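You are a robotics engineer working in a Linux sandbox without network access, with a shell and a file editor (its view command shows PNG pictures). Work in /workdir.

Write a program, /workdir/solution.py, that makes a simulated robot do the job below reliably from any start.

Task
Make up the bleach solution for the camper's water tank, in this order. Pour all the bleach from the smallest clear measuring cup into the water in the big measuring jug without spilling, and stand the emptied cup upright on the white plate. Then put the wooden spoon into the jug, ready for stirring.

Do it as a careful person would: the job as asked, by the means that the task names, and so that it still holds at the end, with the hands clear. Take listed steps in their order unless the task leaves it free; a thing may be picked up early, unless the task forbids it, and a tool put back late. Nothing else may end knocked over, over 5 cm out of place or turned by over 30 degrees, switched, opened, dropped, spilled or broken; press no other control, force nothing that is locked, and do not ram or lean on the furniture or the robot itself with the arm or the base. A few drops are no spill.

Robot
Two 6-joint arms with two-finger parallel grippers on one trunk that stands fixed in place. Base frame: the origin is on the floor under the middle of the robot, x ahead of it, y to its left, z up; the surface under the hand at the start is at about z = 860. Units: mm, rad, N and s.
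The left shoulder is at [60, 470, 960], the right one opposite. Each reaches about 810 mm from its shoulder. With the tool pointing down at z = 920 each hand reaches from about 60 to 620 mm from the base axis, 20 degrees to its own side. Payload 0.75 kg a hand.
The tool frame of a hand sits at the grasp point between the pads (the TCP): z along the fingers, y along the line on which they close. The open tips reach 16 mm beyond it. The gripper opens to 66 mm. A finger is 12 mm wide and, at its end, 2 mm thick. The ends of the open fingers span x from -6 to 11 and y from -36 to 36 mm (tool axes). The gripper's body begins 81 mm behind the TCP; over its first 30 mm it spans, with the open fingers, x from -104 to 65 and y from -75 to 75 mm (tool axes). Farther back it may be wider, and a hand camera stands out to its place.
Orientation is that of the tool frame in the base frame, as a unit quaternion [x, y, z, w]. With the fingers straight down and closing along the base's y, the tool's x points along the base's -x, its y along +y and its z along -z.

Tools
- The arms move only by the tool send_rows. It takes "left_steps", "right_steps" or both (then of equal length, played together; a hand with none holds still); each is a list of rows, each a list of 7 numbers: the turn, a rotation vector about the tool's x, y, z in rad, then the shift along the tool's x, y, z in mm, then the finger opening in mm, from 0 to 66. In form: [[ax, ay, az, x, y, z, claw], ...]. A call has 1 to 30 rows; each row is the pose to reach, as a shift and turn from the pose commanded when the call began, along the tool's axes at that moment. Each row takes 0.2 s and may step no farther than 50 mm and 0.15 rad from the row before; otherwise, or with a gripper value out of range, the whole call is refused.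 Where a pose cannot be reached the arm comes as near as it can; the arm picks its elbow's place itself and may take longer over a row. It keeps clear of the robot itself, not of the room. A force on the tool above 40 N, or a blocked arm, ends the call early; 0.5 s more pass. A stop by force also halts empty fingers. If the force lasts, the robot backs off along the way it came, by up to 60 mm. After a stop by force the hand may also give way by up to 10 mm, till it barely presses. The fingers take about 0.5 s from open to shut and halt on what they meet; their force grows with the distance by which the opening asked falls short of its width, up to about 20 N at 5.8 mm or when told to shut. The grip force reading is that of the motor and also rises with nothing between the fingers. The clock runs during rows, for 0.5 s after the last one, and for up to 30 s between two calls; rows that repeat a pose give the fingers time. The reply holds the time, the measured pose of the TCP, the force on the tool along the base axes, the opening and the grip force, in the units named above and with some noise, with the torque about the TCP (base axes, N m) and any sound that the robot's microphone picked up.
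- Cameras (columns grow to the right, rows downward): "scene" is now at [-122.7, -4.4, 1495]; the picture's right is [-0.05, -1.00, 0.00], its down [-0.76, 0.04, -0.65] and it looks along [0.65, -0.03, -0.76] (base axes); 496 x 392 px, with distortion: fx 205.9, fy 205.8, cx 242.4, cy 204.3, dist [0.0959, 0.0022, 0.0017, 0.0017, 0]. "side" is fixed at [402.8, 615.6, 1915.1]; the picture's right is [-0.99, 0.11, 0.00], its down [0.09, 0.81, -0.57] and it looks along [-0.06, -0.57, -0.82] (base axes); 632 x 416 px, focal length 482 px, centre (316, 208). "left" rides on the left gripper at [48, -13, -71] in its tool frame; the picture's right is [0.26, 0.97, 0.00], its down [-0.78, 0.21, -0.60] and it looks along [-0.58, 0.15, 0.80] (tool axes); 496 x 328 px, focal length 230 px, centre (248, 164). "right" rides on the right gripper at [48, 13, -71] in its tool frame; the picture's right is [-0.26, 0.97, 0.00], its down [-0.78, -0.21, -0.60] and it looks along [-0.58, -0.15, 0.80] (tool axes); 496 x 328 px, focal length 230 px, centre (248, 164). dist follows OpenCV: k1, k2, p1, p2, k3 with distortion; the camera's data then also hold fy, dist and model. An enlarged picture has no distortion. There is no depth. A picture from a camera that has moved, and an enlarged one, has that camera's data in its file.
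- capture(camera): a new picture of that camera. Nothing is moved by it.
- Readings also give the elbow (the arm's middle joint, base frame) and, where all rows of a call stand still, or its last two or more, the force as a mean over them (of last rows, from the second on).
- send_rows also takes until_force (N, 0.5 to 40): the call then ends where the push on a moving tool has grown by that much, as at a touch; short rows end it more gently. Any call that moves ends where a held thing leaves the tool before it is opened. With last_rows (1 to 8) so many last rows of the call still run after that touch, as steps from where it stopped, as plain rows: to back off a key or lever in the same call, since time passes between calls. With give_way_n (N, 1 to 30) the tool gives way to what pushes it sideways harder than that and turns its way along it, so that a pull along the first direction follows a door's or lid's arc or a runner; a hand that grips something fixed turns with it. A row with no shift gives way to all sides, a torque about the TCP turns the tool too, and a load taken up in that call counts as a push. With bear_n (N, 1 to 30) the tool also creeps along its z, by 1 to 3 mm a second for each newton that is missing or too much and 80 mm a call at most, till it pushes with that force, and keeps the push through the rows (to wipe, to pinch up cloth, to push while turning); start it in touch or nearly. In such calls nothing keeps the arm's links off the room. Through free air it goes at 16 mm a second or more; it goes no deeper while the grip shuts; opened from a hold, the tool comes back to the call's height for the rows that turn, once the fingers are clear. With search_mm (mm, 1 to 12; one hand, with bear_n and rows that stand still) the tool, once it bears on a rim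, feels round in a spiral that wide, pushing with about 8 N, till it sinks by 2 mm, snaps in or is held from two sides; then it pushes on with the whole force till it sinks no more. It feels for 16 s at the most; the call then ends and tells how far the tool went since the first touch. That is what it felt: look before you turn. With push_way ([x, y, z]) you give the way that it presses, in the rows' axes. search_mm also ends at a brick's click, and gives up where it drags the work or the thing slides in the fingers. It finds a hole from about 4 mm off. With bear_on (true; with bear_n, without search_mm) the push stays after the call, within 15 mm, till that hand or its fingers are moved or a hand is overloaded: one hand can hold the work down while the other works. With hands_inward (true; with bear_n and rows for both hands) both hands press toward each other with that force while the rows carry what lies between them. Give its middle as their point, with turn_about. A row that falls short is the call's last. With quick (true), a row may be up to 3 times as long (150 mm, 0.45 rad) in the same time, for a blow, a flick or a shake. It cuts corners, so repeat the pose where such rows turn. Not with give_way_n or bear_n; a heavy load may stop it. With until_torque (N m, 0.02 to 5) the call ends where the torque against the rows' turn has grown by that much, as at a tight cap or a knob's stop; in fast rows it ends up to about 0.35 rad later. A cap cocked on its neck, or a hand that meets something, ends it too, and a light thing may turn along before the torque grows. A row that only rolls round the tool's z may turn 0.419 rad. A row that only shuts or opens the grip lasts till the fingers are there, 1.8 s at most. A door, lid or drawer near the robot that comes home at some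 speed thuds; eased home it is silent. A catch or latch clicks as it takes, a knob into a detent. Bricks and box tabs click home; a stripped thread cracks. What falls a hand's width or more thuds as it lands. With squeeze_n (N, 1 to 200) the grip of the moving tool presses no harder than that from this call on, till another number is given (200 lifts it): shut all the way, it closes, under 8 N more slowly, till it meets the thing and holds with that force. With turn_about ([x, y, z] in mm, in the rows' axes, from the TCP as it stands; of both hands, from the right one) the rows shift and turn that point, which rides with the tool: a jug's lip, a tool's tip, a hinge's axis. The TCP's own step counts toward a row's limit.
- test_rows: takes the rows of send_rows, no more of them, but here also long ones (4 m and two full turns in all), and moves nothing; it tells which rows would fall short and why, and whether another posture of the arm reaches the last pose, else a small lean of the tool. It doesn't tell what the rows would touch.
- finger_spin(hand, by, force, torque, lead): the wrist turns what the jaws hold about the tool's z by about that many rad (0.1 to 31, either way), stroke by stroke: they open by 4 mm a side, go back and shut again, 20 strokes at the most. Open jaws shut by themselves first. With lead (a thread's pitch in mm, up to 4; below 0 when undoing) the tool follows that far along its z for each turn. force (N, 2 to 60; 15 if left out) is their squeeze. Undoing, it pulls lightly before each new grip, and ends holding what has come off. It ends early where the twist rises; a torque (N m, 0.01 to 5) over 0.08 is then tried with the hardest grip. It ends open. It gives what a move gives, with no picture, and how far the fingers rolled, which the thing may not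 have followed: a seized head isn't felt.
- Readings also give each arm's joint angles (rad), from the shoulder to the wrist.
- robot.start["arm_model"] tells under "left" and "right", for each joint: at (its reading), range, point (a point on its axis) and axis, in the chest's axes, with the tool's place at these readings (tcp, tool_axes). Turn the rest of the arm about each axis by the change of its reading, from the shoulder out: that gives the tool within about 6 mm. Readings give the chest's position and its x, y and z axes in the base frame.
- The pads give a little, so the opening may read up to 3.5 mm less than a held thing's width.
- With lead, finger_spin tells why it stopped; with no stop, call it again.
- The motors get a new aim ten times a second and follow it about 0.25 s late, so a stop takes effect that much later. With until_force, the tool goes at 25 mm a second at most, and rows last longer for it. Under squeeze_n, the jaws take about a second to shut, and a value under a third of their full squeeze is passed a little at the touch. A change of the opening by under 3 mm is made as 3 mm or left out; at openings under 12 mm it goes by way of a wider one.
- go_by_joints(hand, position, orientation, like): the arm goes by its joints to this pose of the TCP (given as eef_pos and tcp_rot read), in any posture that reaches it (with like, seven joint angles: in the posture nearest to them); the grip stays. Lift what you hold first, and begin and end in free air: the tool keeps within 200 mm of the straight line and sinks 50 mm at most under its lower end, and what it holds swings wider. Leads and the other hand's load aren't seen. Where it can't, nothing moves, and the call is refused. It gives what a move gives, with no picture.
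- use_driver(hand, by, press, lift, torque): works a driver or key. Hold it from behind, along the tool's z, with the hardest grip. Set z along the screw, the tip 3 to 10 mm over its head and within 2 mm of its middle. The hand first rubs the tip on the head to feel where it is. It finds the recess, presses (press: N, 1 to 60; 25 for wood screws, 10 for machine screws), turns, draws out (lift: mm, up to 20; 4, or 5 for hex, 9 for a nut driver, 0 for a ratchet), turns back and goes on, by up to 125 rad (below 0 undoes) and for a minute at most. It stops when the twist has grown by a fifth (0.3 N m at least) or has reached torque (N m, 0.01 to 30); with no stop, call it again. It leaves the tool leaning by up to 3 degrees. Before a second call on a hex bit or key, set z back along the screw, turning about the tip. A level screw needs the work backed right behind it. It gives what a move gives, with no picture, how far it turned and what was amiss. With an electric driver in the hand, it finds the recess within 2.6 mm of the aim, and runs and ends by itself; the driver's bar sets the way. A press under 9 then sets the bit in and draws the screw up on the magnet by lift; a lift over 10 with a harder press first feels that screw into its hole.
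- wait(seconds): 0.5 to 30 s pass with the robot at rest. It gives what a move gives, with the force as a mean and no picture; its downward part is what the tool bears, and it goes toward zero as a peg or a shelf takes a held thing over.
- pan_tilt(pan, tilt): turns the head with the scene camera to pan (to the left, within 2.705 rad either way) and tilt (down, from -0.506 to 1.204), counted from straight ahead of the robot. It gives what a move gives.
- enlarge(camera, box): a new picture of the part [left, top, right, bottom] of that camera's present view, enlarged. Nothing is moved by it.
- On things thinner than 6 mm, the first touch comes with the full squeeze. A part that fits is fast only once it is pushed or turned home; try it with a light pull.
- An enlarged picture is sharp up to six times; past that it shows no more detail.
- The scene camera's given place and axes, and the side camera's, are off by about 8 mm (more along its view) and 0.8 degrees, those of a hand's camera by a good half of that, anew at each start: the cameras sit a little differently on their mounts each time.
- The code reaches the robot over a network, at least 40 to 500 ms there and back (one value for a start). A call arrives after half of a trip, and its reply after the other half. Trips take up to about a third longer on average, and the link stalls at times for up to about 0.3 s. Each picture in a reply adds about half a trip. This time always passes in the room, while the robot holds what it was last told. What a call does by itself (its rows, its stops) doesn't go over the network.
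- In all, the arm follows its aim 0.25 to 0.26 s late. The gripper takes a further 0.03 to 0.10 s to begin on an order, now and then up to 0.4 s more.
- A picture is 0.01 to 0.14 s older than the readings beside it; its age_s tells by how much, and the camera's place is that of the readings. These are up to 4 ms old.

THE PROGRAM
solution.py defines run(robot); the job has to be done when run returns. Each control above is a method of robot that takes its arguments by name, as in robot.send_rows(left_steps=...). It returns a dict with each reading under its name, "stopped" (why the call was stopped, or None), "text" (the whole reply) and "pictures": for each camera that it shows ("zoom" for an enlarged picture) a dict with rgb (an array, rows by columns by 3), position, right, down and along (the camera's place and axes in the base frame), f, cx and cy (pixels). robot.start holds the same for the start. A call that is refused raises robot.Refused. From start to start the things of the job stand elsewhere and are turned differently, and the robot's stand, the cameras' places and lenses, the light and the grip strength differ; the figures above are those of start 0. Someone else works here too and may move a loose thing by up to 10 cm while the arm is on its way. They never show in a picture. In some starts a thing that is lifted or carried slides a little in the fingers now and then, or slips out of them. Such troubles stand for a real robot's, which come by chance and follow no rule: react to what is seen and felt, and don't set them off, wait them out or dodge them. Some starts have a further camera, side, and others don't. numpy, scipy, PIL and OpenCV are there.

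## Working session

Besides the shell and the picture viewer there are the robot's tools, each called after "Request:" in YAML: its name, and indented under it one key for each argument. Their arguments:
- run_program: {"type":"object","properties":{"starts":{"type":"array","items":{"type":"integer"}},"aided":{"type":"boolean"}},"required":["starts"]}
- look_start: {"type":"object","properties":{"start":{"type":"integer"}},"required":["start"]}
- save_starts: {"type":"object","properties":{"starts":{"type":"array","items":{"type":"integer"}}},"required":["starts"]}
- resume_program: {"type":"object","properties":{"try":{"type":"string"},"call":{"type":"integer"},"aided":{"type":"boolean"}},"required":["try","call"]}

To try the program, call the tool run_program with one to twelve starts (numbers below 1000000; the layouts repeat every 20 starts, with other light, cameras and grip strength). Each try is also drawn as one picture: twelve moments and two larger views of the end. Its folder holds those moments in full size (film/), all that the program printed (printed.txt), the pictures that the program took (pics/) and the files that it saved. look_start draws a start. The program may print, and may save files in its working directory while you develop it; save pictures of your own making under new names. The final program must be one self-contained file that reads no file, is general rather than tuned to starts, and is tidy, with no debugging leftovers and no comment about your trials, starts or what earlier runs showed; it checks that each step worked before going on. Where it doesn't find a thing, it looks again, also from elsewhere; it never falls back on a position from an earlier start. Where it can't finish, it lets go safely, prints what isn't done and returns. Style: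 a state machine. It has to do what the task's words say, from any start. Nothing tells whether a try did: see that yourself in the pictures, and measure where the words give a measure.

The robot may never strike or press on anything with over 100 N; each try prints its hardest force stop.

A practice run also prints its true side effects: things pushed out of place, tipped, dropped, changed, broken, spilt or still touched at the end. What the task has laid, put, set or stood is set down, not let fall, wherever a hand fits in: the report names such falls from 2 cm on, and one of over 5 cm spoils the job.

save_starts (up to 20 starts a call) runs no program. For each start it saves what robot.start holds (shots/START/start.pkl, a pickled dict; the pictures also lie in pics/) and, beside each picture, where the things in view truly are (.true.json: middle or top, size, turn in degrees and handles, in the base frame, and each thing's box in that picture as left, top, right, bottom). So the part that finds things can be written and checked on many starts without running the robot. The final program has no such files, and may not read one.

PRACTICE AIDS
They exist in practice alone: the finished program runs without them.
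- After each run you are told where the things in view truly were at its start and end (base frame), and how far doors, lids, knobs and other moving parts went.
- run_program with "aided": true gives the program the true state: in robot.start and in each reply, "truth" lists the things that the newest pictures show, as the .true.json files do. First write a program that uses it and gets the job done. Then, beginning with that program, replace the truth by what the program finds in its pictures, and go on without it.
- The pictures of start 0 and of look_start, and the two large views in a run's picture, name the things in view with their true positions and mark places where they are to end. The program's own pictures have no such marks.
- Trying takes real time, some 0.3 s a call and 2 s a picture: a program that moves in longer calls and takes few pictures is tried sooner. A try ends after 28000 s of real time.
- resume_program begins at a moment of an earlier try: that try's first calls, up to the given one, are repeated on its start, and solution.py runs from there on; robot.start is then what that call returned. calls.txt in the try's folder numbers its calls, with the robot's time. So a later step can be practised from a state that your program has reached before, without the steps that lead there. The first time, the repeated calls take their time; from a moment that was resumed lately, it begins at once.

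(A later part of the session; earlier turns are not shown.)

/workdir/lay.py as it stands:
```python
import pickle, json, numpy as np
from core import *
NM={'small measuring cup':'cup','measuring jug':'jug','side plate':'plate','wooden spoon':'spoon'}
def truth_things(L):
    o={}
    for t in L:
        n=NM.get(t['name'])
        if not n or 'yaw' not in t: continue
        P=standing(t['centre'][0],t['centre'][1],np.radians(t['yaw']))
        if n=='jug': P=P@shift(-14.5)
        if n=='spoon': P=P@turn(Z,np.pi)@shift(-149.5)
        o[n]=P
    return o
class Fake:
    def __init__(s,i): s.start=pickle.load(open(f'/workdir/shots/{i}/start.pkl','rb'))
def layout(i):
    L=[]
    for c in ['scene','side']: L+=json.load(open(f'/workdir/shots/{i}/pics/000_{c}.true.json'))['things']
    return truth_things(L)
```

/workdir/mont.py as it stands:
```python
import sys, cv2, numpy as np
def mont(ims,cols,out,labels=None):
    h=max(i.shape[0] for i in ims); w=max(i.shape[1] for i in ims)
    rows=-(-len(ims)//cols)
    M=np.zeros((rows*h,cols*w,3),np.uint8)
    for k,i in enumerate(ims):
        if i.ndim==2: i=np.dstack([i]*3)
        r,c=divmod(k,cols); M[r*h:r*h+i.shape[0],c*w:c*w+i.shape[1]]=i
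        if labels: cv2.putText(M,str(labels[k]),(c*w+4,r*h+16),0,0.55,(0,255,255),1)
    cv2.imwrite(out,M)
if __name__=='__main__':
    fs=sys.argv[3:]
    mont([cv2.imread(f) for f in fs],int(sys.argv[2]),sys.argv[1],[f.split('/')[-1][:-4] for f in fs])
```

```bash
cd /workdir && cat src/30_plan.py
```

```text
# ---------------------------------------------------------------------------- planning
# Every planner lists many ways to do its step and gives the one that costs least.

# Upright cylinders (x, y, radius, height) that enclose each thing, in its own frame.
BULK = {
    "cup": [(0, 0, CUP.rim, CUP.height)],
    "jug": [(0, 0, JUG.rim, JUG.height), (-58, 0, 15, JUG.height),
            (72, 0, 14, 140), (89, 0, 14, 138)],
    "plate": [(0, 0, PLATE_RADIUS, PLATE_RIM)],
    "spoon": [(42, 0, 36, 16)] + [(x, 0, 12, 12) for x in range(95, 300, 20)],
}
# Balls (x, y, z, radius) that enclose a carried thing, in its own frame.
LOAD = {
    "cup": np.array([(radius * np.cos(a), radius * np.sin(a), z, 2.0)
                     for radius, z in [(CUP.foot, 0), (24, 31), (CUP.rim, CUP.height)]
                     for a in np.arange(8) * np.pi / 4]),
    "spoon": np.array([(22, 0, 8, 22), (55, 0, 8, 25)] + [(x, 0, 6, 8) for x in range(100, 300, 48)], float),
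}
CUP_GRIP_HEIGHT, CUP_GRIP_DEPTH = 41.5, 5.0     # where the tool's axis meets the cup's; the TCP beyond
CARRY_Z = COUNTER_Z + JUG.height + 22           # of a carried thing's lowest point
POUR_TILT = 116 * DEG
STANDOFFS = (115.0, 50.0)                       # from which a thing is looked at before a grip
SPOON_GAP = 44.0                                # the opening round the handle
WIDE_GAP = {"cup": OPEN, "spoon": SPOON_GAP}
SPOON_BALANCE = 125.0                           # from the tip of the bowl
SPOON_SLOPE = 69 * DEG                          # at which it is stood in the jug


def obstacles(things, but=()):
    """Cylinders (x, y, radius, top) in the base frame round the things that stand about."""
    found = [(*spot(pose @ shift(x, y))[:2], radius, spot(pose @ shift(x, y))[Z] + height)
             for name, pose in things.items() if name not in but
             for x, y, radius, height in BULK[name]]
    return np.array(found).reshape(-1, 4)


def clearance(centres, radii, cylinders):
    """The least room between balls (..., n, 3) and cylinders."""
    room = np.full(centres.shape[:-2], np.inf)
    for x, y, radius, top in cylinders:
        aside = np.hypot(centres[..., X] - x, centres[..., Y] - y) - radius
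        above = centres[..., Z] - top
        outside = np.hypot(np.maximum(aside, 0), np.maximum(above, 0))
        room = np.minimum(room, (outside + np.minimum(np.maximum(aside, above), 0) - radii).min(-1))
    return room


def tightness(room):
    return np.where(room > 3, 0.04 * np.maximum(28 - room, 0) ** 2, np.inf)


def path_cost(arm, paths, gap, cylinders, depth, load=None):
    """The cost of joint paths (n, steps, 6).

    `load` is a carried thing's name and its pose in the tool frame.  Bottles and other things
    stand at the back of the counter, so the arm should stay high or this side of x = `depth`.
    """
    cost = arm.strain(paths)
    live = np.flatnonzero(np.isfinite(cost))
    centres, radii = arm.balls(paths[live], gap)
    floor = np.where(centres[..., X] - radii < 200, COUNTER_Z + 60, COUNTER_Z)
    room = np.minimum(clearance(centres, radii, cylinders),
                      (centres[..., Z] - radii - floor)[..., 6:].min(-1))
    back = np.minimum(centres[..., X] + radii - depth, COUNTER_Z + 220 - centres[..., Z] + radii).max(-1)
    if load is not None:
        name, hold = load
        hold = np.broadcast_to(hold, cost.shape + (4, 4))[live, None]
        centres = apply(arm.forward(paths[live]) @ hold, LOAD[name][:, :3])
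        room = np.minimum(room, clearance(centres, LOAD[name][:, 3], cylinders))
        back = np.maximum(back, (centres[..., X] - depth - 40).max(-1))
    cost[live] += tightness(room.min(-1)) + 0.15 * np.maximum(back.max(-1), 0)
    return cost


def cheapest(cost, what):
    if not np.isfinite(cost).any():
        raise Setback(f"there is no clear way to {what}")
    return int(np.argmin(cost))


def joint_line(start, end, count=14):
    return start[..., None, :] + span(count)[:, None] * (end - start)[..., None, :]


def backed(tool, distance):
    return tool @ shift(z=-np.asarray(distance))


def cup_grip(azimuth, pitch):
    """The tool's pose in the cup's frame."""
    return shift(z=CUP_GRIP_HEIGHT) @ aimed(azimuth, pitch) @ shift(z=CUP_GRIP_DEPTH)


def plan_cup_grip(arm, things):
    """The grip, in the cup's frame, from which it can be poured and set down."""
    x, y, z = spot(things["cup"])
    pitches = DEG * np.array([30, 35, 41, 48])
    later = []
    for pitch in pitches:
        hold = inverse(cup_grip(0.0, pitch))
        later.append(pour_ways(arm, things, hold)[1].min() + set_down_ways(arm, things, hold)[1].min())
    azimuth, which = options(arm.bearing((x, y)) + DEG * np.arange(-80, 81, 5), range(len(pitches)))
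    grips = (shift(x, y, z) @ cup_grip(azimuth, pitches[which]))[:, None]
    around = obstacles(things, but=["cup"])
    approach = arm.solve(backed(grips, STANDOFFS[0] * span(6)))
    lift = arm.solve(shift(z=(CARRY_Z - z) * span(8)) @ grips)
    cost = (path_cost(arm, approach, OPEN, around, x + 70) + np.array(later)[which]
            + path_cost(arm, lift, 50.0, around, x + 70) / 2)
    best = cheapest(cost, "take the cup")
    return cup_grip(azimuth[best], pitches[which[best]])


def pour_ways(arm, things, hold):
    """Joint paths that tip the held cup over the jug, and their costs.

    The hand rolls about its own axis and flattens a little.  The cup's lip stays over the
    jug's mouth, as low as the cup and the gripper allow.
    """
    centre = spot(things["jug"])
    bearing = arm.bearing(centre)
    aside, way, eased, last_pitch, short = (value[:, None] for value in options(
        DEG * np.arange(-45, 46, 9), [-1, 1], DEG * np.array([0, 7, 13]), DEG * np.array([3, 11, 19, 27]), [0, 10, 19, 27]))
    up = hold[:3, Z]
    first_pitch, first_roll = np.arcsin(-up[Z]), np.arctan2(up[Y], -up[X])
    full = (np.cos(POUR_TILT) - np.sin(first_pitch) * np.sin(last_pitch)) / (np.cos(first_pitch) * np.cos(last_pitch))
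    part = 0.01 + 0.99 * span(18)
    pitch = last_pitch + (first_pitch - eased - last_pitch) * np.maximum(1 - 1.6 * part, 0)
    tools = aimed(bearing + aside, pitch, first_roll + way * part * np.arccos(np.maximum(full, -1)))
    cups = tools @ hold
    downhill = np.arctan2(-cups[..., 2, Y], -cups[..., 2, X])
    downhill[:, :3] = downhill[:, 3:4]
    lips = spot(cups @ turn(Z, downhill) @ shift(CUP.rim, 0, CUP.height))
    flow = heading(cups, Z)
    flow[:, :3] = flow[:, 3:4]
    behind = 10 * np.cos(np.minimum(lean(cups), np.pi / 2) - 0.5)
    target = np.stack(np.broadcast_arrays(centre[X] - short * np.cos(bearing) - behind * np.cos(flow),
                                          centre[Y] - short * np.sin(bearing) - behind * np.sin(flow),
                                          centre[Z] + JUG.height), -1)
    tools[..., :3, 3] = target - lips
    hand = hand_balls(50.0)
    centres = np.concatenate([apply(tools, hand[:, :3]), apply(tools @ hold, LOAD["cup"][:, :3])], -2)
    radii = np.append(hand[:, 3], LOAD["cup"][:, 3]) + 15
    rise = np.zeros(tools.shape[:2])
    for x, y, radius, top in obstacles({"jug": things["jug"]}):
        outside = np.maximum(np.hypot(centres[..., X] - x, centres[..., Y] - y) - radius, 0)
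        need = top + np.sqrt(np.maximum(radii**2 - outside**2, 0)) - centres[..., Z]
        rise = np.maximum(rise, np.where(outside < radii, need, 0).max(-1))
    rise = np.maximum(rise, uniform_filter1d(maximum_filter1d(rise, 2, axis=1), 3, axis=1))
    paths = arm.solve(shift(z=rise) @ tools)
    cost = (path_cost(arm, paths, 50.0, obstacles(things, but=["cup", "jug"]), centre[X] + 90)
            + 0.02 * short[:, 0] ** 2 + 20 * eased[:, 0] + 0.3 * rise[:, 4:].mean(1)
            + np.where(full[:, 0] < -0.97, np.inf, 0))
    return paths, cost


def set_down_ways(arm, things, hold):
    """Tool poses that stand the held cup on the middle of the plate, and their costs."""
    x, y, z = spot(things["plate"])
    azimuth = arm.bearing((x, y)) + DEG * np.arange(-70, 71, 5)
    tools = shift(x, y, z + PLATE_FLOOR) @ turn(Z, azimuth - heading(inverse(hold), Z)) @ inverse(hold)
    around = obstacles(things, but=["cup", "plate"])
    descent = arm.solve(shift(z=(CARRY_Z - z) * span(8)) @ tools[:, None])
    retreat = arm.solve(backed(tools[:, None], 90 * span(4)))
    cost = (path_cost(arm, descent, 50.0, around, x + 70) + path_cost(arm, retreat, OPEN, around, x + 70)
            + 2 * np.abs(azimuth - arm.bearing((x, y))))
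    return tools, cost


def spoon_grip(along, slant, flip):
    """The tool's pose in the spoon's frame: tips just bearing on the counter, either side of the handle."""
    height = FINGER_REACH * np.cos(slant) + 6 * np.abs(np.sin(slant)) - 4
    return shift(along + (height - HANDLE_RADIUS) * np.tan(slant), 0, height) @ aimed(0.0, np.pi / 2 + slant, flip)


def spoon_in_jug(jug, azimuth, roll):
    """The spoon's pose with its tip on the jug's floor and its handle close to the rim."""
    return (shift(*spot(jug)) @ turn(Z, azimuth) @ shift(-10, 0, JUG_FLOOR + 4)
            @ turn(Y, -SPOON_SLOPE) @ turn(X, roll) @ shift(z=-HANDLE_RADIUS))


def dip_ways(arm, things, holds):
    """Joint paths that lower the spoon into the jug, for each hold and each way to lean it."""
    which, azimuth, roll = options(range(len(holds)), DEG * np.arange(0, 360, 24), DEG * np.arange(0, 360, 24))
    tools = spoon_in_jug(things["jug"], azimuth, roll) @ inverse(holds)[which]
    rise = CARRY_Z - COUNTER_Z - JUG_FLOOR
    descent = arm.solve(shift(z=rise * span(4)[::-1]) @ tools[:, None])
    retreat = arm.solve(backed(tools[:, None], 60 * span(2)))
    cost = path_cost(arm, np.concatenate([descent, retreat], 1), SPOON_GAP,
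                     obstacles(things, but=["spoon"]), spot(things["jug"])[X] + 120)
    return which, azimuth, roll, descent[:, 0], cost


def carry_spoon_cost(arm, things, starts, ends, holds):
    """The cost of swinging the spoon by the joints from over the counter to over the jug."""
    paths = joint_line(starts, ends)
    depth = max(spot(things["jug"])[X], spot(things.get("spoon", things["jug"]))[X]) + 120
    cost = path_cost(arm, paths, 12.0, obstacles(things, but=["spoon"]), depth, ("spoon", holds))
    lowest = apply(arm.forward(paths) @ holds[:, None], LOAD["spoon"][:, :3])[..., Z].min((-1, -2))
    return cost + tightness(lowest - COUNTER_Z - 40) + np.nansum(np.abs(ends - starts), -1)


def spoon_grip_ways(arm, things, places):
    """Grips at those places along the handle, the joints after lifting, and their costs."""
    along, slant, flip = options(places, DEG * np.array([-42, -30, -15, 0, 15, 30]), [0, np.pi])
    grips = spoon_grip(along, slant, flip)
    tools = (things["spoon"] @ grips)[:, None]
    around = obstacles(things, but=["spoon"])
    depth = spot(things["spoon"] @ shift(np.mean(places)))[X] + 100
    lift = arm.solve(shift(z=np.append(0, 40 + 180 * span(5))) @ tools)
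    cost = (path_cost(arm, arm.solve(backed(tools, STANDOFFS[0] * span(4))), SPOON_GAP, around, depth)
            + path_cost(arm, lift[:, :2], SPOON_GAP, around, depth) + 0.08 * (along - places[0]) + 12 * slant**2)
    return grips, lift, cost


def plan_spoon_grip(arm, things):
    """The grip, in the spoon's frame, from which it can be stood in the jug, and its cost."""
    grips, lift, cost = spoon_grip_ways(arm, things, [205, 235, 268])
    cost += path_cost(arm, lift, SPOON_GAP, obstacles(things, but=["spoon"]), np.inf) / 2
    live = np.flatnonzero(np.isfinite(cost))
    if not len(live):
        return None, np.inf
    which, _, _, tops, dips = dip_ways(arm, things, inverse(grips[live]))
    which = live[which]
    total = cost[which] + dips
    few = np.argsort(total + np.abs(tops - lift[which, -1]).sum(-1))[:300]
    total = total[few] + carry_spoon_cost(arm, things, lift[which[few], -1], tops[few], inverse(grips[which[few]]))
    return grips[which[few[np.argmin(total)]]], total.min()


def spoon_moves(arm, things, holds, goals):
    """Joint paths that carry the spoon low over the counter to goal poses, and their costs."""
    start = things["spoon"] @ shift(SPOON_BALANCE)
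    goals = (goals @ shift(SPOON_BALANCE))[:, None]
    part = span(10)
    swing = np.angle(np.exp(1j * (heading(goals) - heading(start))))
    places = spot(start) + part[:, None] * (spot(goals) - spot(start))
    spoons = standing(places[..., X], places[..., Y], heading(start) + part * swing) @ shift(-SPOON_BALANCE, 0, 35)
    paths = arm.solve(spoons @ inverse(holds)[:, None])
    depth = apply(things["spoon"], LOAD["spoon"][:, :3])[:, X].max() - 30
    cost = path_cost(arm, paths, SPOON_GAP, obstacles(things, but=["spoon"]), depth, ("spoon", holds))
    return paths, cost + 3 * np.abs(swing[:, 0]) + 0.03 * norm(spot(goals[:, 0]) - spot(start))


def plan_spoon_fetch(arm, things, clutter):
    """A grip and a new place on the counter for a spoon that lies too awkwardly to be used."""
    grips, _, cost = spoon_grip_ways(arm, things, [105, 135, 165, 200, 240])
    cheapest(cost, "take the spoon")
    live = np.argsort(cost)[:min(8, np.isfinite(cost).sum())]
    x, y, _ = spot(things["spoon"] @ shift(SPOON_BALANCE))
    dx, dy, yaw = options(np.arange(-200, 41, 40), np.arange(-120, 161, 40), DEG * np.arange(0, 360, 30))
    goals = standing(x + dx, y + dy, yaw) @ shift(-SPOON_BALANCE)
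    clutter = clutter[clearance(clutter[:, None], 0.0, obstacles({"spoon": things["spoon"]})) > 18]
    goals = goals[cKDTree(clutter).query(apply(goals, LOAD["spoon"][:, :3]))[0].min(-1) > 26]
    which, goal = options(live, np.arange(len(goals)))
    total = cost[which] + spoon_moves(arm, things, inverse(grips[which]), goals[goal])[1]
    best, least, tried = None, np.inf, set()
    for index in np.argsort(total):
        if total[index] + 8 >= least or len(tried) == 60:
            break
        if goal[index] not in tried:
            tried.add(goal[index])
            whole = total[index] + plan_spoon_grip(arm, {**things, "spoon": goals[goal[index]]})[1]
            if whole < least:
                best, least = index, whole
    if best is None:
        raise Setback("there is no bare place to which the spoon can be fetched")
    return grips[which[best]], goals[goal[best]]


def plan_travel(arm, things, goal):
    """A joint path for the empty hand to a tool pose, over the things where they are in the way."""
    def ways_up(tool):
        inward = (arm.shoulder - spot(tool)) * [1, 1, 0]
        rise, pull = options([0, 70, 140, 220], [0, 0.12, 0.25])
        steps = span(5)[:, None] * (np.outer(pull, inward) + np.outer(rise, [0, 0, 1]))[:, None]
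        return arm.solve(shift(*np.moveaxis(steps, -1, 0)) @ tool)

    out, back = ways_up(arm.tool), ways_up(goal)[:, ::-1]
    first, last = options(np.arange(len(out)), np.arange(len(back)))
    paths = np.concatenate([out[first], joint_line(out[first, -1], back[last, 0]), back[last]], 1)
    cost = (path_cost(arm, paths[:, 3:], arm.claw, obstacles(things), spot(goal)[X] + 120)
            + 0.01 * norm(np.diff(spot(arm.forward(paths)), axis=1)).sum(1))
    return paths[cheapest(np.nan_to_num(cost, nan=np.inf, posinf=np.inf), "move the hand")]


def plan_viewpoint(arm, things, target, attempt):
    """A tool pose high above the things from which the hand's camera sees a point."""
    aside, pitch, height = options(DEG * np.arange(-60, 61, 15), DEG * np.array([55, 65, 75, 85]), [230, 270])
    tools = aimed(arm.bearing(target) + aside, pitch)
    gaze = tools[:, :3, :3] @ [-0.08, 0, 1]
    tools[:, :3, 3] = target + gaze * (height / gaze[:, Z])[:, None]
    wish = DEG * [0, 45, -45][attempt % 3]
    cost = (path_cost(arm, arm.solve(tools)[:, None], OPEN, obstacles(things) + [0, 0, 30, 30], target[X] + 70)
            + 4 * np.abs(aside - wish) + 6 * np.abs(pitch - 72 * DEG) + 0.01 * height)
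    return tools[cheapest(cost, "look from above")]



def plan_put_back(arm, things, name, hold, origin):
    """A clear place at or near where a held thing was taken from, and a joint path to above it."""
    dx, dy = options([0, -20, 20, -40, 40], [0, -20, 20, -40, 40])
    tools = shift(dx, dy) @ origin @ inverse(hold)
    descents = arm.solve(shift(z=(CARRY_Z + 10 - COUNTER_Z) * span(6)[::-1]) @ tools[:, None])
    cost = path_cost(arm, descents, WIDE_GAP[name], obstacles(things), np.inf, (name, hold))
    best = cheapest(cost + 0.3 * np.hypot(dx, dy), f"put the {name} back")
    top = descents[best, 0]
    across = arm.solve(line(arm.tool, arm.forward(top))) if name == "cup" else joint_line(arm.joints, top)
    return tools[best] @ hold, np.vstack([across, descents[best, 1:-1]])


def plan_lift(arm, name, hold):
    """A joint path straight up till a held thing clears the others, and on to where the arm is at ease.

    On the second leg the cup is brought upright.
    """
    lowest = apply(arm.tool @ hold, LOAD[name][:, :3])[:, Z].min()
    clear = end = shift(z=max(CARRY_Z - 10 - lowest, 0)) @ arm.tool
    if name == "cup":
        righting = screw(np.append([0, 0, 0], np.cross((clear @ hold)[:3, Z], [0, 0, 1])))
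        end = shift(*spot(clear)) @ righting @ shift(*-spot(clear)) @ clear
    part, pull = options([1.0, 0.5], [0.0, 0.05, 0.1, 0.2])
    rise = part * np.maximum(CARRY_Z + (10 if name == "cup" else 50) - max(lowest, CARRY_Z - 10), 0)
    inward = arm.shoulder - spot(end)
    ends = shift(pull * inward[X], pull * inward[Y], rise) @ end
    cost = arm.strain(arm.solve(ends)[:, None]) + 60 * pull - 8 * part
    return arm.solve(np.vstack([line(arm.tool, clear, 8)[1:], line(clear, ends[np.argmin(cost)], 6)[1:]]))


def park_pose(arm):
    return shift(arm.shoulder[X] + 240, arm.shoulder[Y], COUNTER_Z + 320) @ aimed(0.0, np.pi / 2)
```

```bash
cd /workdir && cat src/40_job.py; cat build.sh; cat ed.py
```

```text
# ---------------------------------------------------------------------------- the job

Step = namedtuple("Step", "state thing target words")
STEPS = [
    Step("pour", "cup", "jug", "pour the bleach into the jug"),
    Step("stand_cup", "cup", "plate", "stand the emptied cup on the plate"),
    Step("dip_spoon", "spoon", "jug", "put the spoon into the jug"),
    Step("stand_cup", "cup", "plate", "make sure that the cup still stands on the plate"),
]
THINGS = ["plate", "jug", "cup", "spoon"]
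RIGHT_HALF, LEFT_HALF = Region((230, 760), (-560, 130)), Region((230, 760), (-130, 560))
HELD_GAP = {"cup": (41.0, 52.0), "spoon": (6.0, 16.0)}
EASY = 45.0                     # the cost up to which the spoon is used from where it lies
MOST_FETCHES, MOST_SETBACKS = 4, 12


def apart(name, first, second):
    """How far a thing, or else either end of the spoon, is from where it was."""
    ends = np.array([[0.0, 0, 0], 2 * spot(middle(name))])
    return norm(apply(first, ends) - apply(second, ends)).max()


class Job:
    """The state machine: each state is a method that does one step and returns the next state.

    A state that fails raises a Setback, which leads to `recover` and from there to `decide`.
    """

    def __init__(self, robot):
        self.robot = robot
        self.arms = [Arm(robot, "right"), Arm(robot, "left")]
        self.sight = Sight(robot, self.arms)
        self.to_do = list(STEPS)
        self.mistaken = set()           # things that were not where the head's camera had seen them
        self.planned = {}               # where the things were when the present move was planned
        self.arm = None                 # the arm that last took a thing
        self.origin = None              # where it took it from
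        self.snags = 0                  # setbacks since then
        self.fetches = 0

    def run(self):
        state, setbacks = self.prepare, 0
        while state:
            try:
                state = state()
            except Setback as setback:
                print(f"Setback in {state.__name__}: {setback}.")
                setbacks += 1
                state = self.recover if setbacks < MOST_SETBACKS else self.give_up

    # -- states

    def prepare(self):
        self.sight.turn_head(0.0, 0.75)
        for arm in self.arms:
            arm.swing(arm.solve(park_pose(arm)))
        return self.decide

    def decide(self):
        """Go on with the first step that is still to do."""
        self.planned = {}
        if not self.to_do:
            print("Done: the bleach is in the jug, the cup is on the plate and the spoon is in the jug.")
            return None
        step = self.to_do[0]
        if self.lacking():
            return self.locate
        if self.sight.holder(step.thing):
            return getattr(self, step.state)
        if step.thing == "spoon":
            return self.check_spoon if lean(self.things["spoon"]) > 30 * DEG else self.take_spoon
        return self.check_cup if step.target == "plate" and self.cup_is_on_plate() else self.take_cup

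    def locate(self):
        """Search the counter for what is lacking: with the head, then from above with the hands."""
        self.survey({"plate", "jug", "cup"} - self.mistaken, RIGHT_HALF)
        self.survey({"jug", "spoon"} - self.mistaken, LEFT_HALF)
        for attempt in range(2):
            for arm in sorted(self.arms, key=lambda arm: (arm.side > 0) != ("spoon" in self.lacking())):
                if not self.load(arm):
                    self.search_from_above(arm, attempt)
            for region in (RIGHT_HALF, LEFT_HALF):
                self.survey(THINGS, region)
        if self.lacking():
            print(f"The {' and the '.join(self.lacking())} cannot be found.")
            return self.give_up
        return self.decide

    def take_cup(self):
        arm = self.arm_for("cup", "plate")
        self.inspect(arm, ["cup", "jug", "plate"])
        self.take("cup", arm, plan_cup_grip(arm, self.things))
        return self.decide

    def pour(self):
        """Tip the cup over the jug in stages, measuring both anew before each."""
        arm = self.lift("cup")
        self.confirm(["jug"], None, arm)
        self.planned = self.things
        paths, costs = pour_ways(arm, self.things, self.sight.hold("cup"))
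        way = cheapest(costs, "pour")
        path = paths[way]
        arm.slide(arm.forward(path[0]), speed=120)
        try:
            for stage in np.split(np.arange(len(path)), [1, 7, 13]):
                self.confirm(["jug", "cup"], arm, None, hidden_will_do=True)
                fresh = pour_ways(arm, self.things, self.sight.hold("cup"))[0][way]
                arm.move(fresh[stage], speed=100)
                path[stage] = fresh[stage]
            self.confirm(["cup"], arm, None)
            if lean(self.sight.pose("cup")) < 100 * DEG:
                raise Setback("the cup is not tipped far enough")
            self.robot.wait(seconds=2.5)
            self.to_do.pop(0)
        finally:
            arm.move(path[norm(path - arm.joints).argmin()::-1], speed=200)
        return self.decide

    def stand_cup(self):
        arm = self.lift("cup")
        self.confirm(["plate"], None, arm)
        self.planned = self.things
        tools, costs = set_down_ways(arm, self.things, self.sight.hold("cup"))
        way = cheapest(costs, "set the cup down")
        arm.slide(shift(z=CARRY_Z - COUNTER_Z) @ tools[way])
        for height in (35.0, -3.0):
            self.confirm(["plate", "cup"], arm, None, hidden_will_do=True)
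            tool = set_down_ways(arm, self.things, self.sight.hold("cup"))[0][way]
            arm.slide(shift(z=height) @ tool, speed=120 if height > 0 else 50, learn=height > 0)
        self.let_go("cup", shift(*spot(self.sight.pose("cup"))[:2], COUNTER_Z + PLATE_FLOOR))
        return self.decide

    def check_cup(self):
        """See the cup stand upright on the plate."""
        arm = self.arm_for("cup", "plate")
        eyes = [None, arm] if self.is_parked(arm) else [arm]
        if not any(self.watch(["cup", "plate"], eye) == SEEN for eye in eyes):
            self.inspect(arm, ["cup", "plate"])
        if not self.cup_is_on_plate():
            raise Setback("the cup does not stand on the plate")
        self.park(arm)
        self.to_do.pop(0)
        return self.decide

    def take_spoon(self):
        arm = self.arm_for("spoon")
        self.inspect(arm, ["spoon", "jug"])
        grip, cost = plan_spoon_grip(arm, self.things)
        if cost > EASY * (1 + self.fetches):
            return self.fetch_spoon if self.fetches < MOST_FETCHES else self.give_up
        self.take("spoon", arm, grip)
        return self.decide

    def fetch_spoon(self):
        """Lay a spoon whose handle is out of easy reach on a better place."""
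        arm = self.arm_for("spoon")
        self.park(arm)
        grip, place = plan_spoon_fetch(arm, self.things, self.sight.clutter(LEFT_HALF if arm.side > 0 else RIGHT_HALF))
        self.take("spoon", arm, grip)
        paths, costs = spoon_moves(arm, self.things, self.sight.hold("spoon")[None], place[None])
        arm.move(paths[cheapest(costs, "carry the spoon")], speed=120)
        self.lay_down("spoon", place)
        self.fetches += 1
        return self.decide

    def dip_spoon(self):
        """Turn the spoon bowl down, lower it into the jug and let it lean on the rim."""
        arm = self.lift("spoon")
        self.confirm(["jug"], None, arm)
        self.planned = self.things
        hold = self.sight.hold("spoon")
        _, azimuth, roll, tops, costs = dip_ways(arm, self.things, hold[None])
        costs += carry_spoon_cost(arm, self.things, arm.joints, tops, np.broadcast_to(hold, costs.shape + (4, 4)))
        way = cheapest(costs, "bring the spoon over the jug")
        arm.move(joint_line(arm.joints, tops[way]), speed=180)
        for height in (CARRY_Z - COUNTER_Z - JUG_FLOOR, 0.0):
            self.watch(["spoon"], arm)
            self.confirm(["jug"], None, hidden_will_do=True)
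            tool = spoon_in_jug(self.things["jug"], azimuth[way], roll[way]) @ inverse(self.sight.hold("spoon"))
            arm.slide(shift(z=height) @ tool, speed=80, within=5 if height else None, learn=height > 0)
        self.watch(["spoon"], arm)
        tip = spot(self.sight.pose("spoon")) - spot(self.things["jug"])
        if norm(tip[:2]) > JUG.foot or tip[Z] > JUG_FLOOR + 25:
            raise Setback("the spoon is not down in the jug")
        self.let_go("spoon", self.sight.pose("spoon"))
        return self.decide

    def check_spoon(self):
        """See the spoon stand in the jug; if it does not, see whether it lies on the counter."""
        for attempt in range(4):
            if attempt:
                rim = spot(self.things["jug"] @ shift(z=JUG.height))
                self.travel(self.arm, plan_viewpoint(self.arm, self.things, rim, attempt - 1))
            seen = self.sight.sees_spoon_in_jug(self.arm)
            self.park(self.arm)
            self.watch(["jug"])
            if seen or self.sight.sees_spoon_in_jug():
                self.to_do.pop(0)
                return self.decide
        self.sight.forget("spoon")
        for region in (LEFT_HALF, RIGHT_HALF):
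            self.survey(["spoon"], region)
        return self.give_up if self.lacking() else self.decide

    def recover(self):
        """Note what has left the fingers, and bring both arms out of the way."""
        for arm in self.arms:
            self.clear(arm, keep=self.snags < 2)
            if not self.load(arm):
                arm.swing(arm.solve(park_pose(arm)))
        self.snags += 1
        return self.decide

    def give_up(self):
        for arm in self.arms:
            try:
                self.clear(arm, keep=False)
            except Setback as setback:
                print(f"The {arm.hand} hand could not be cleared: {setback}.")
        print("Not done:", "; ".join(step.words for step in self.to_do))
        return None

    # -- knowing

    @property
    def things(self):
        return self.sight.things

    def lacking(self):
        """The things that the steps still to do need and whose places are not known."""
        needed = {name for step in self.to_do for name in (step.thing, step.target)}
        return [name for name in THINGS if name in needed and name not in self.sight.anchors]

    def load(self, arm):
        return next((name for name in HELD_GAP if self.sight.holder(name) is arm), None)

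    def grips(self, name, arm):
        return HELD_GAP[name][0] < arm.gap < HELD_GAP[name][1]

    def is_parked(self, arm):
        return norm(spot(arm.tool) - spot(park_pose(arm))) < 60

    def arm_for(self, *names):
        """The arm on whose side these things are."""
        aside = sum(spot(self.things[name] @ middle(name))[Y] for name in names)
        return max(self.arms, key=lambda arm: arm.side * aside)

    def cup_is_on_plate(self):
        return norm(spot(self.things["cup"]) - spot(self.things["plate"])) < 45

    # -- looking

    def survey(self, names, region, arm=None):
        names = [name for name in self.lacking() if name in names]
        if names:
            self.sight.survey(names, region, arm)

    def search_from_above(self, arm, attempt):
        for x, y in [(480, 100 * arm.side), (480, 350 * arm.side)]:
            if self.lacking():
                self.travel(arm, plan_viewpoint(arm, self.things, np.array([x, y, COUNTER_Z + 50]), attempt))
                self.survey(THINGS, Region((x - 250, x + 250), (y - 260, y + 260)), arm)
        self.park(arm)

    def watch(self, names, arm=None):
        """Look at things, again and again while one is on the move; tells how the first was found."""
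        for _ in range(5):
            found = self.sight.look(names, arm)
            if MOVED not in found.values():
                break
        return found[names[0]]

    def confirm(self, names, *eyes, hidden_will_do=False):
        """See the first thing with one of these cameras, and that nothing has moved since the planning."""
        results = set()
        for eye in eyes:
            if SEEN not in results:
                results.add(self.watch(names, eye))
        if SEEN not in results and not (hidden_will_do and results == {HIDDEN}):
            if not self.sight.holder(names[0]):
                self.sight.forget(names[0])
            raise Setback(f"the {names[0]} is not seen where it was")
        for name, pose in self.things.items():
            if apart(name, pose, self.planned.get(name, pose)) > 25:
                raise Setback(f"the {name} has moved")

    def inspect(self, arm, names):
        """Look at things from above the first, from other sides too if it is not seen."""
        name = names[0]
        for attempt in range(3):
            self.travel(arm, plan_viewpoint(arm, self.things, spot(self.things[name] @ middle(name)), attempt))
            if self.watch(names, arm) == SEEN:
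                return
        self.sight.forget(name)
        self.mistaken.add(name)
        raise Setback(f"the {name} is not seen where it was")

    # -- moving

    def travel(self, arm, tool):
        arm.move(plan_travel(arm, self.things, tool), speed=220)

    def park(self, arm):
        if not self.is_parked(arm):
            self.travel(arm, park_pose(arm))
        if arm.claw != OPEN:
            arm.grip(OPEN)

    def take(self, name, arm, grip):
        """Bring the fingers round a thing in stages, correcting by a picture at each, and close them."""
        self.planned = self.things
        arm.claw = WIDE_GAP[name]
        self.travel(arm, backed(self.things[name] @ grip, STANDOFFS[0]))
        self.confirm([name, "jug"], arm, None)
        for distance in (STANDOFFS[1], 0.0):
            for tolerance in (5, 7, 11):
                arm.slide(backed(self.things[name] @ grip, distance), speed=100 if distance else 60,
                          learn=distance > 0 or name == "cup")
                self.confirm([name], arm, None)
                if norm((spot(arm.tool) - spot(backed(self.things[name] @ grip, distance)))[:2]) < tolerance:
                    break
            else:
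                raise Setback(f"the fingers do not get to the {name}")
        self.arm, self.origin, self.snags = arm, self.things[name], 0
        hold = inverse(arm.tool) @ self.origin
        arm.grip(SHUT)
        if not self.grips(name, arm):
            raise Setback(f"the fingers missed the {name}")
        self.sight.take(name, arm, hold)
        self.watch([name], arm)

    def lift(self, name):
        """Raise a held thing above the others, the cup upright; gives the arm that holds it."""
        arm = self.sight.holder(name)
        arm.move(plan_lift(arm, name, self.sight.hold(name)), speed=100)
        if not self.grips(name, arm):
            raise Setback(f"the {name} has left the fingers")
        self.watch([name], arm)
        return arm

    def lay_down(self, name, place):
        arm = self.sight.holder(name)
        self.watch([name], arm)
        arm.slide(shift(z=-3) @ place @ inverse(self.sight.hold(name)), speed=60, learn=False)
        self.let_go(name, place)

    def let_go(self, name, place):
        arm = self.sight.holder(name)
        arm.grip(WIDE_GAP[name])
        self.sight.put(name, place, 8.0)
        arm.slide(backed(arm.tool, 90 if name == "cup" else 60), speed=90)

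    def clear(self, arm, keep):
        """Take an arm out of the way; what it holds is kept, or else put back where it was."""
        name = self.load(arm)
        if name and self.grips(name, arm):
            self.lift(name)
            if keep:
                inward = (arm.shoulder - spot(arm.tool)) * [1, 1, 0]
                arm.slide(shift(*inward * np.clip(1 - 450 / norm(inward), 0, 0.25)) @ arm.tool, speed=120)
                return
            place, path = plan_put_back(arm, self.things, name, self.sight.hold(name), self.origin)
            arm.move(path, speed=120)
            self.lay_down(name, place)
        else:
            self.sight.forget(name)
            if arm.claw == SHUT:
                arm.grip(SPOON_GAP if arm.gap < SPOON_GAP - 10 else OPEN)
            if spot(arm.tool)[Z] < CARRY_Z:
                arm.slide(backed(arm.tool, 70), speed=90)
        self.park(arm)


def run(robot):
    Job(robot).run()
#!/bin/sh
cd /workdir; cat src/[0-8]*.py > core.py
if [ "$1" = dev ]; then cat core.py dev_tail.py > solution.py; elif [ "$1" = final ]; then cp core.py solution.py; fi
def sub(path, old, new, count=1):
    path='/workdir/src/'+path
    s=open(path).read()
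    assert s.count(old)>=1, (path, old)
    assert count!=1 or s.count(old)==1, (path, old, s.count(old))
    open(path,'w').write(s.replace(old,new))
H,A,M,S,P,J='00_head.py','10_arm.py','20_match.py','25_sight.py','30_plan.py','40_job.py'
```

```bash
cd /workdir && cat dev_tail.py; cat v.py; cat pv.py; cat lg.py; ls runs; ls
```

```text
# ---- development only
import pickle, traceback, sys, time
NM={'small measuring cup':'cup','measuring jug':'jug','side plate':'plate','wooden spoon':'spoon'}
class Rec:
    def __init__(s,robot):
        s._r=robot;s.start=robot.start;s.Refused=robot.Refused;s.log=[];s.truth={};s.see(robot.start);s.job=None
    def see(s,r):
        for t in r.get('truth',[]):
            if t['name'] in NM: s.truth[NM[t['name']]]=t
    def __getattr__(s,n):
        f=getattr(s._r,n)
        def g(**k):
            fr=sys._getframe(1);st=[]
            while fr: st.append(fr.f_code.co_name);fr=fr.f_back
            r=dict(f(**k));s.see(r);r.pop('truth',None)
            J=s.job
            s.log.append(dict(call=n,args=k,reply=r,stack=st[:st.index('run')][::-1] if 'run' in st else st,finds=[],fits=[],
               things={n:J.sight.pose(n) for n in J.sight.anchors},held={n:J.sight.hold(n) for n in J.sight.anchors if J.sight.holder(n)},
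               offsets={a.hand:a.offset.copy() for a in J.arms},truth=dict(s.truth)))
            return r
        return g
_fit,_find=View.fit,Sight.find
def run(robot):
    rec=Rec(robot)
    def fit(v,name,*a):
        m=_fit(v,name,*a);rec.log[-1]['fits'].append((name,m.pose,tuple(map(float,m.rating))));return m
    def find(S,view,picture,arm,name,*a):
        had=name in S.anchors;k=len(rec.log[-1]['fits']);res=_find(S,view,picture,arm,name,*a);ok=name in S.anchors
        P=S.things.get(name,S.pose(name)) if ok else None
        rec.log[-1]['finds'].append(dict(name=name,res=res,had=had,fits=rec.log[-1]['fits'][k:],pose=P,
            cam=inverse(S.eye(arm,picture,S.state)),hold=S.hold(name) if S.holder(name) else None))
        return res
    View.fit,Sight.find=fit,find
    t0=time.process_time()
    try:
        rec.job=Job(rec);rec.job.run()
    except Exception: print(traceback.format_exc()[-900:])
    View.fit,Sight.find=_fit,_find
    print('cpu %.0f'%(time.process_time()-t0))
    pickle.dump((robot.start,rec.log),open('log.pkl','wb'))
# python v.py run [from to] : list looks and draw overlays
import sys,glob
from lg import *
from lay import *
np.set_printoptions(suppress=True,linewidth=200,precision=0)
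def tpose(n,t):
    P=shift(t['centre'][0],t['centre'][1],t['foot_top_z'][0])@turn(Z,np.radians(t.get('yaw',0)))
    if n=='jug': P=P@shift(-14.5)
    if n=='spoon': P=P@turn(Z,np.pi)@shift(-149.5)
    return P
def draw(im,v,name,pose,col):
    px=v.project(apply(pose,outline(name,spot(inverse(pose)),14)))
    for u in px.reshape(-1,2):
        if np.abs(u).max()<2000: cv2.circle(im,tuple(np.round(u-.5).astype(int)),1,col,-1)
fr=lambda r:'%.2f/%.0f'%(r[0]/(r[1]+1e-9),r[1])
def err(f,l):
    n=f['name'];t=l['truth'].get(n);P=f['pose']
    if P is None or not t: return ''
    if f['hold'] is not None: return 'te%s'%(np.array(t['centre'])-spot(P@(shift(z=31) if n=='cup' else shift(149.5,0,8))))+' h%s'%spot(f['hold']@(shift(z=39) if n=='cup' else shift(205,0,6)))+' %.0f/%s'%(lean(P)/DEG,t.get('tilt'))
    if 'foot_top_z' not in t: return ''
    T=tpose(n,t);return 'e%s'%(spot(P@middle(n))-spot(T@middle(n)))+(' %.0f'%(np.angle(np.exp(1j*(heading(P)-heading(T))))/DEG) if n in('jug','spoon') else '')
def view(d,a=0,b=9999,quiet=False,sc=.62,cols=6):
    st,L=load(d);ims=[];lb=[]
    for i,l in enumerate(L):
        if not a<=i<=b: continue
        r=l['reply']
        if r.get('stopped'): print(i,l['stack'][0],'STOP',r['stopped'][:70])
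        if l['call']!='enlarge': continue
        p=r['pictures']['zoom'];v=View(p);im=p['rgb'][:,:,::-1].copy();s=''
        for f in l['finds']:
            best=max(f['fits'],key=lambda m:m[2][0]-.4*m[2][1],default=None)
            s+=' | %s %s %s %s'%(f['name'],f['res'],fr(best[2]) if best else '-',err(f,l))
            if f['pose'] is not None:
                draw(im,v,f['name'],f['cam']@f['pose'],(0,0,255) if f['res'] in(SEEN,MOVED) else (255,0,255))
                if f['name']=='jug': draw(im,v,'jug handle',f['cam']@f['pose'],(0,160,0))
        for n,P,rt in l['fits']:
            if n=="spoon's end": s+=' end '+fr(rt);draw(im,v,n,P,(255,0,0))
        if not quiet: print(i,l['stack'][0],l['args']['camera'][0],s)
        ims.append(cv2.resize(im,None,fx=sc,fy=sc,interpolation=cv2.INTER_AREA));lb.append('%d %s'%(i,l['stack'][0]))
    mont(ims[:42],cols,'pics/a.png',lb)
if __name__=='__main__':
    A=sys.argv[1:]
    if len(A)>1: view(A[0],int(A[1]),int(A[2]),sc=.9,cols=4)
    else: view(A[0])
# python pv.py run:i ... overlays
from v import *
ims=[];lb=[];C={}
for a in sys.argv[1:]:
    d,i=a.split(':')
    if d not in C: C={d:load(d)[1]}
    l=C[d][int(i)];p=l['reply']['pictures']['zoom'];v=View(p);im=p['rgb'][:,:,::-1].copy()
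    im=(255*(im/255.)**.8).astype(np.uint8)
    for f in l['finds']:
        if f['pose'] is not None: draw(im,v,f['name'],f['cam']@f['pose'],(0,0,255) if f['res'] in(SEEN,MOVED) else (255,0,255))
    ims.append(im);lb.append(a[4:])
mont(ims,4,'pics/a.png',lb)
import pickle,sys,numpy as np,cv2
from mont import mont
def load(d): return pickle.load(open(f'/workdir/runs/{d}/log.pkl','rb'))
def pics(d,out='pics/a.png',cols=6,sc=0.66,sel=None):
    st,L=load(d);ims=[];lb=[]
    for i,l in enumerate(L):
        for p in l['reply'].get('pictures',{}).values():
            if sel is None or sel(i,l):
                ims.append(cv2.resize(p['rgb'][:,:,::-1],None,fx=sc,fy=sc,interpolation=cv2.INTER_AREA));lb.append(f"{i} {l['stack'][0] if l['stack'] else ''}")
    mont(ims,cols,out,lb)
if __name__=='__main__': pics(sys.argv[1])
002_start0
003_start0
003_start1
003_start2
003_start3
004_start0
004_start1
005_start2
005_start3
005_start4
005_start5
005_start6
005_start7
005_start8
005_start9
006_start10
007_start10
007_start14
007_start15
008_start10
008_start11
008_start12
008_start13
008_start14
008_start17
build.sh
c1.py
core.py
dev_tail.py
dv.py
ed.py
f1.py
f2.py
g1.py
hw.py
kin.py
lay.py
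lg.py
mont.py
mv.py
pics
pk.py
pv.py
rows.pkl
rp.py
runs
shots
show.py
solution.py
src
src_old
st.py
st2.py
st3.py
start0
sv.py
t1.py
t2.py
t3.py
t4.py
t5.py
tb.py
tr.py
v.py
```

```bash
cd /workdir && python v.py 008_start11 2>&1 | cut -c1-200 | tail -60
```

```text
83 take_spoon l  | spoon seen 0.88/246 e[-0. -1. -0.] 0 | jug seen 0.90/238 e[ 0.  0. -1.] 1
85 take_spoon l  | spoon seen 0.86/225 e[ 1. -0. -0.] 0
87 take_spoon l  | spoon seen 0.88/209 e[ 1. -0. -0.] 0
88 take_spoon STOP stopped in row 1 (left hand): the force on the tool passed its limit a
97 take_spoon l  | spoon seen 0.82/496 e[ 1. -1. -0.] 1 | jug seen 0.95/231 e[ 1.  0. -1.] 1
99 take_spoon l  | spoon seen 0.89/231 e[ 0. -1. -1.] 1 | jug seen 0.95/216 e[ 1.  0. -1.] 1
101 take_spoon l  | spoon moved 0.85/249 e[0. 6. 0.] 1
102 take_spoon l  | spoon moved 0.90/211 e[7. 2. 0.] -0
103 take_spoon l  | spoon seen 0.90/208 e[7. 2. 0.] -0
111 take_spoon l  | spoon seen 0.82/471 e[2. 1. 0.] -0 | jug seen 0.89/284 e[ 2.  0. -1.] 1
113 take_spoon l  | spoon seen 0.77/416 e[-2.  1.  0.] -1 | jug seen 0.66/202 e[-0.  1. -1.] 1
115 take_spoon l  | spoon seen 0.74/343 e[-1.  2.  0.] -1
117 take_spoon l  | spoon seen 0.70/288 e[-1.  2. -0.] -1
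118 take_spoon STOP stopped in row 1 (left hand): the force on the tool passed its limit a
126 take_spoon l  | spoon seen 0.82/471 e[-3.  3. -0.] -0 | jug seen 0.88/310 e[-1.  2. -1.] -3
128 take_spoon l  | spoon seen 0.76/394 e[-2.  2.  0.] -1 | jug seen 0.66/202 e[-2.  3. -1.] -3
130 take_spoon l  | spoon seen 0.72/354 e[-2.  3.  0.] -1
132 take_spoon l  | spoon seen 0.66/281 e[-2.  3.  0.] -1
133 take_spoon STOP stopped in row 1 (left hand): the force on the tool passed its limit a
141 take_spoon l  | spoon seen 0.82/476 e[-3.  2.  0.] -1 | jug seen 0.89/369 e[-2.  3. -1.] -3
143 take_spoon l  | spoon seen 0.75/413 e[-4.  2.  0.] -1 | jug seen 0.64/211 e[-3.  4. -1.] -3
145 take_spoon l  | spoon seen 0.71/339 e[-4.  3.  0.] -1
147 take_spoon l  | spoon seen 0.64/299 e[-3.  3.  0.] -1
149 take_spoon l  | spoon seen 0.69/284 e[-3.  4.  0.] -1
150 take_spoon STOP stopped in row 1 (left hand): the force on the tool passed its limit a
158 take_spoon l  | spoon seen 0.83/487 e[-5.  7.  0.] -2 | jug seen 0.88/340 e[-4.  5. -1.] -3
160 take_spoon l  | spoon seen 0.76/397 e[-6.  5.  0.] -2 | jug seen 0.65/201 e[-5.  6. -1.] -3
162 take_spoon l  | spoon seen 0.72/336 e[-6.  7.  0.] -2
164 take_spoon l  | spoon seen 0.66/281 e[-6.  7.  0.] -2
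165 take_spoon STOP stopped in row 1 (left hand): the force on the tool passed its limit a
173 take_spoon l  | spoon seen 0.82/467 e[-7.  9.  0.] -1 | jug seen 0.89/375 e[-6.  7. -1.] -3
175 take_spoon l  | spoon seen 0.74/408 e[-7.  7.  0.] -2 | jug seen 0.59/202 e[-7.  7. -1.] -3
177 take_spoon l  | spoon seen 0.72/339 e[-7.  9.  0.] -2
179 take_spoon l  | spoon seen 0.69/281 e[-7.  9.  0.] -2
180 take_spoon STOP stopped in row 1 (left hand): the force on the tool passed its limit a
188 take_spoon l  | spoon seen 0.82/467 e[-9.  9.  0.] -1 | jug seen 0.88/340 e[-7.  8. -1.] -3
190 take_spoon l  | spoon seen 0.76/394 e[-9.  8.  1.] -1 | jug seen 0.56/210 e[-8.  8. -1.] -3
192 take_spoon l  | spoon seen 0.72/337 e[-10.   9.   1.] -2
194 take_spoon l  | spoon seen 0.67/278 e[-9. 10.  1.] -2
196 take_spoon l  | spoon seen 0.69/283 e[-9.  9.  1.] -2
197 take_spoon STOP stopped in row 1 (left hand): the force on the tool passed its limit a
205 take_spoon l  | spoon seen 0.82/473 e[-9. 18.  1.] -1 | jug moved 0.89/331 e[-6. 18. -1.] -3
206 take_spoon l  | spoon seen 0.81/467 e[-7. 18.  1.] -1 | jug seen 0.89/337 e[-6. 19. -1.] -3
208 take_spoon l  | spoon seen 0.72/406 e[-7. 18.  1.] -1 | jug seen 0.57/184 e[-8. 18. -1.] -3
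210 take_spoon l  | spoon seen 0.71/327 e[-8. 19.  1.] -2
212 take_spoon l  | spoon seen 0.62/304 e[-8. 19.  1.] -2
214 take_spoon l  | spoon missing 0.36/306 te[  7. -20.   0.] h[-51.  -0.  44.] 1/6
216 dip_spoon l  | spoon missing 0.27/304 te[  8. -18.   5.] h[-51.  -0.  44.] 1/6
217 dip_spoon s  | jug moved 0.74/504 e[-3.  4. -0.] -3
218 dip_spoon s  | jug seen 0.75/503 e[-3.  4. -0.] -3
220 dip_spoon l  | spoon missing 0.28/290 te[ -3. -35.  -7.] h[-51.  -0.  44.] 92/91
221 dip_spoon s  | jug seen 0.70/443 e[-3.  4. -0.] -3
223 dip_spoon l  | spoon missing 0.31/302 te[ -3. -36.  -7.] h[-51.  -0.  44.] 92/91
224 dip_spoon s  | jug seen 0.70/449 e[-3.  4. -0.] -3
226 dip_spoon l  | spoon missing 0.31/233 te[ -1. -35.  -9.] h[-51.  -0.  44.] 92/92
229 check_spoon l  end 0.43/89 end 0.43/79
233 check_spoon s  | jug moved 0.72/480 e[-4.  3. -0.] -1
234 check_spoon s  | jug seen 0.73/479 e[-3.  3. -0.] -1
235 check_spoon s  end 0.92/209
236 check_cup s  | cup seen 0.57/230 e[-6.  2. -0.] | plate seen 0.99/528 e[-11.   4.   0.]
```

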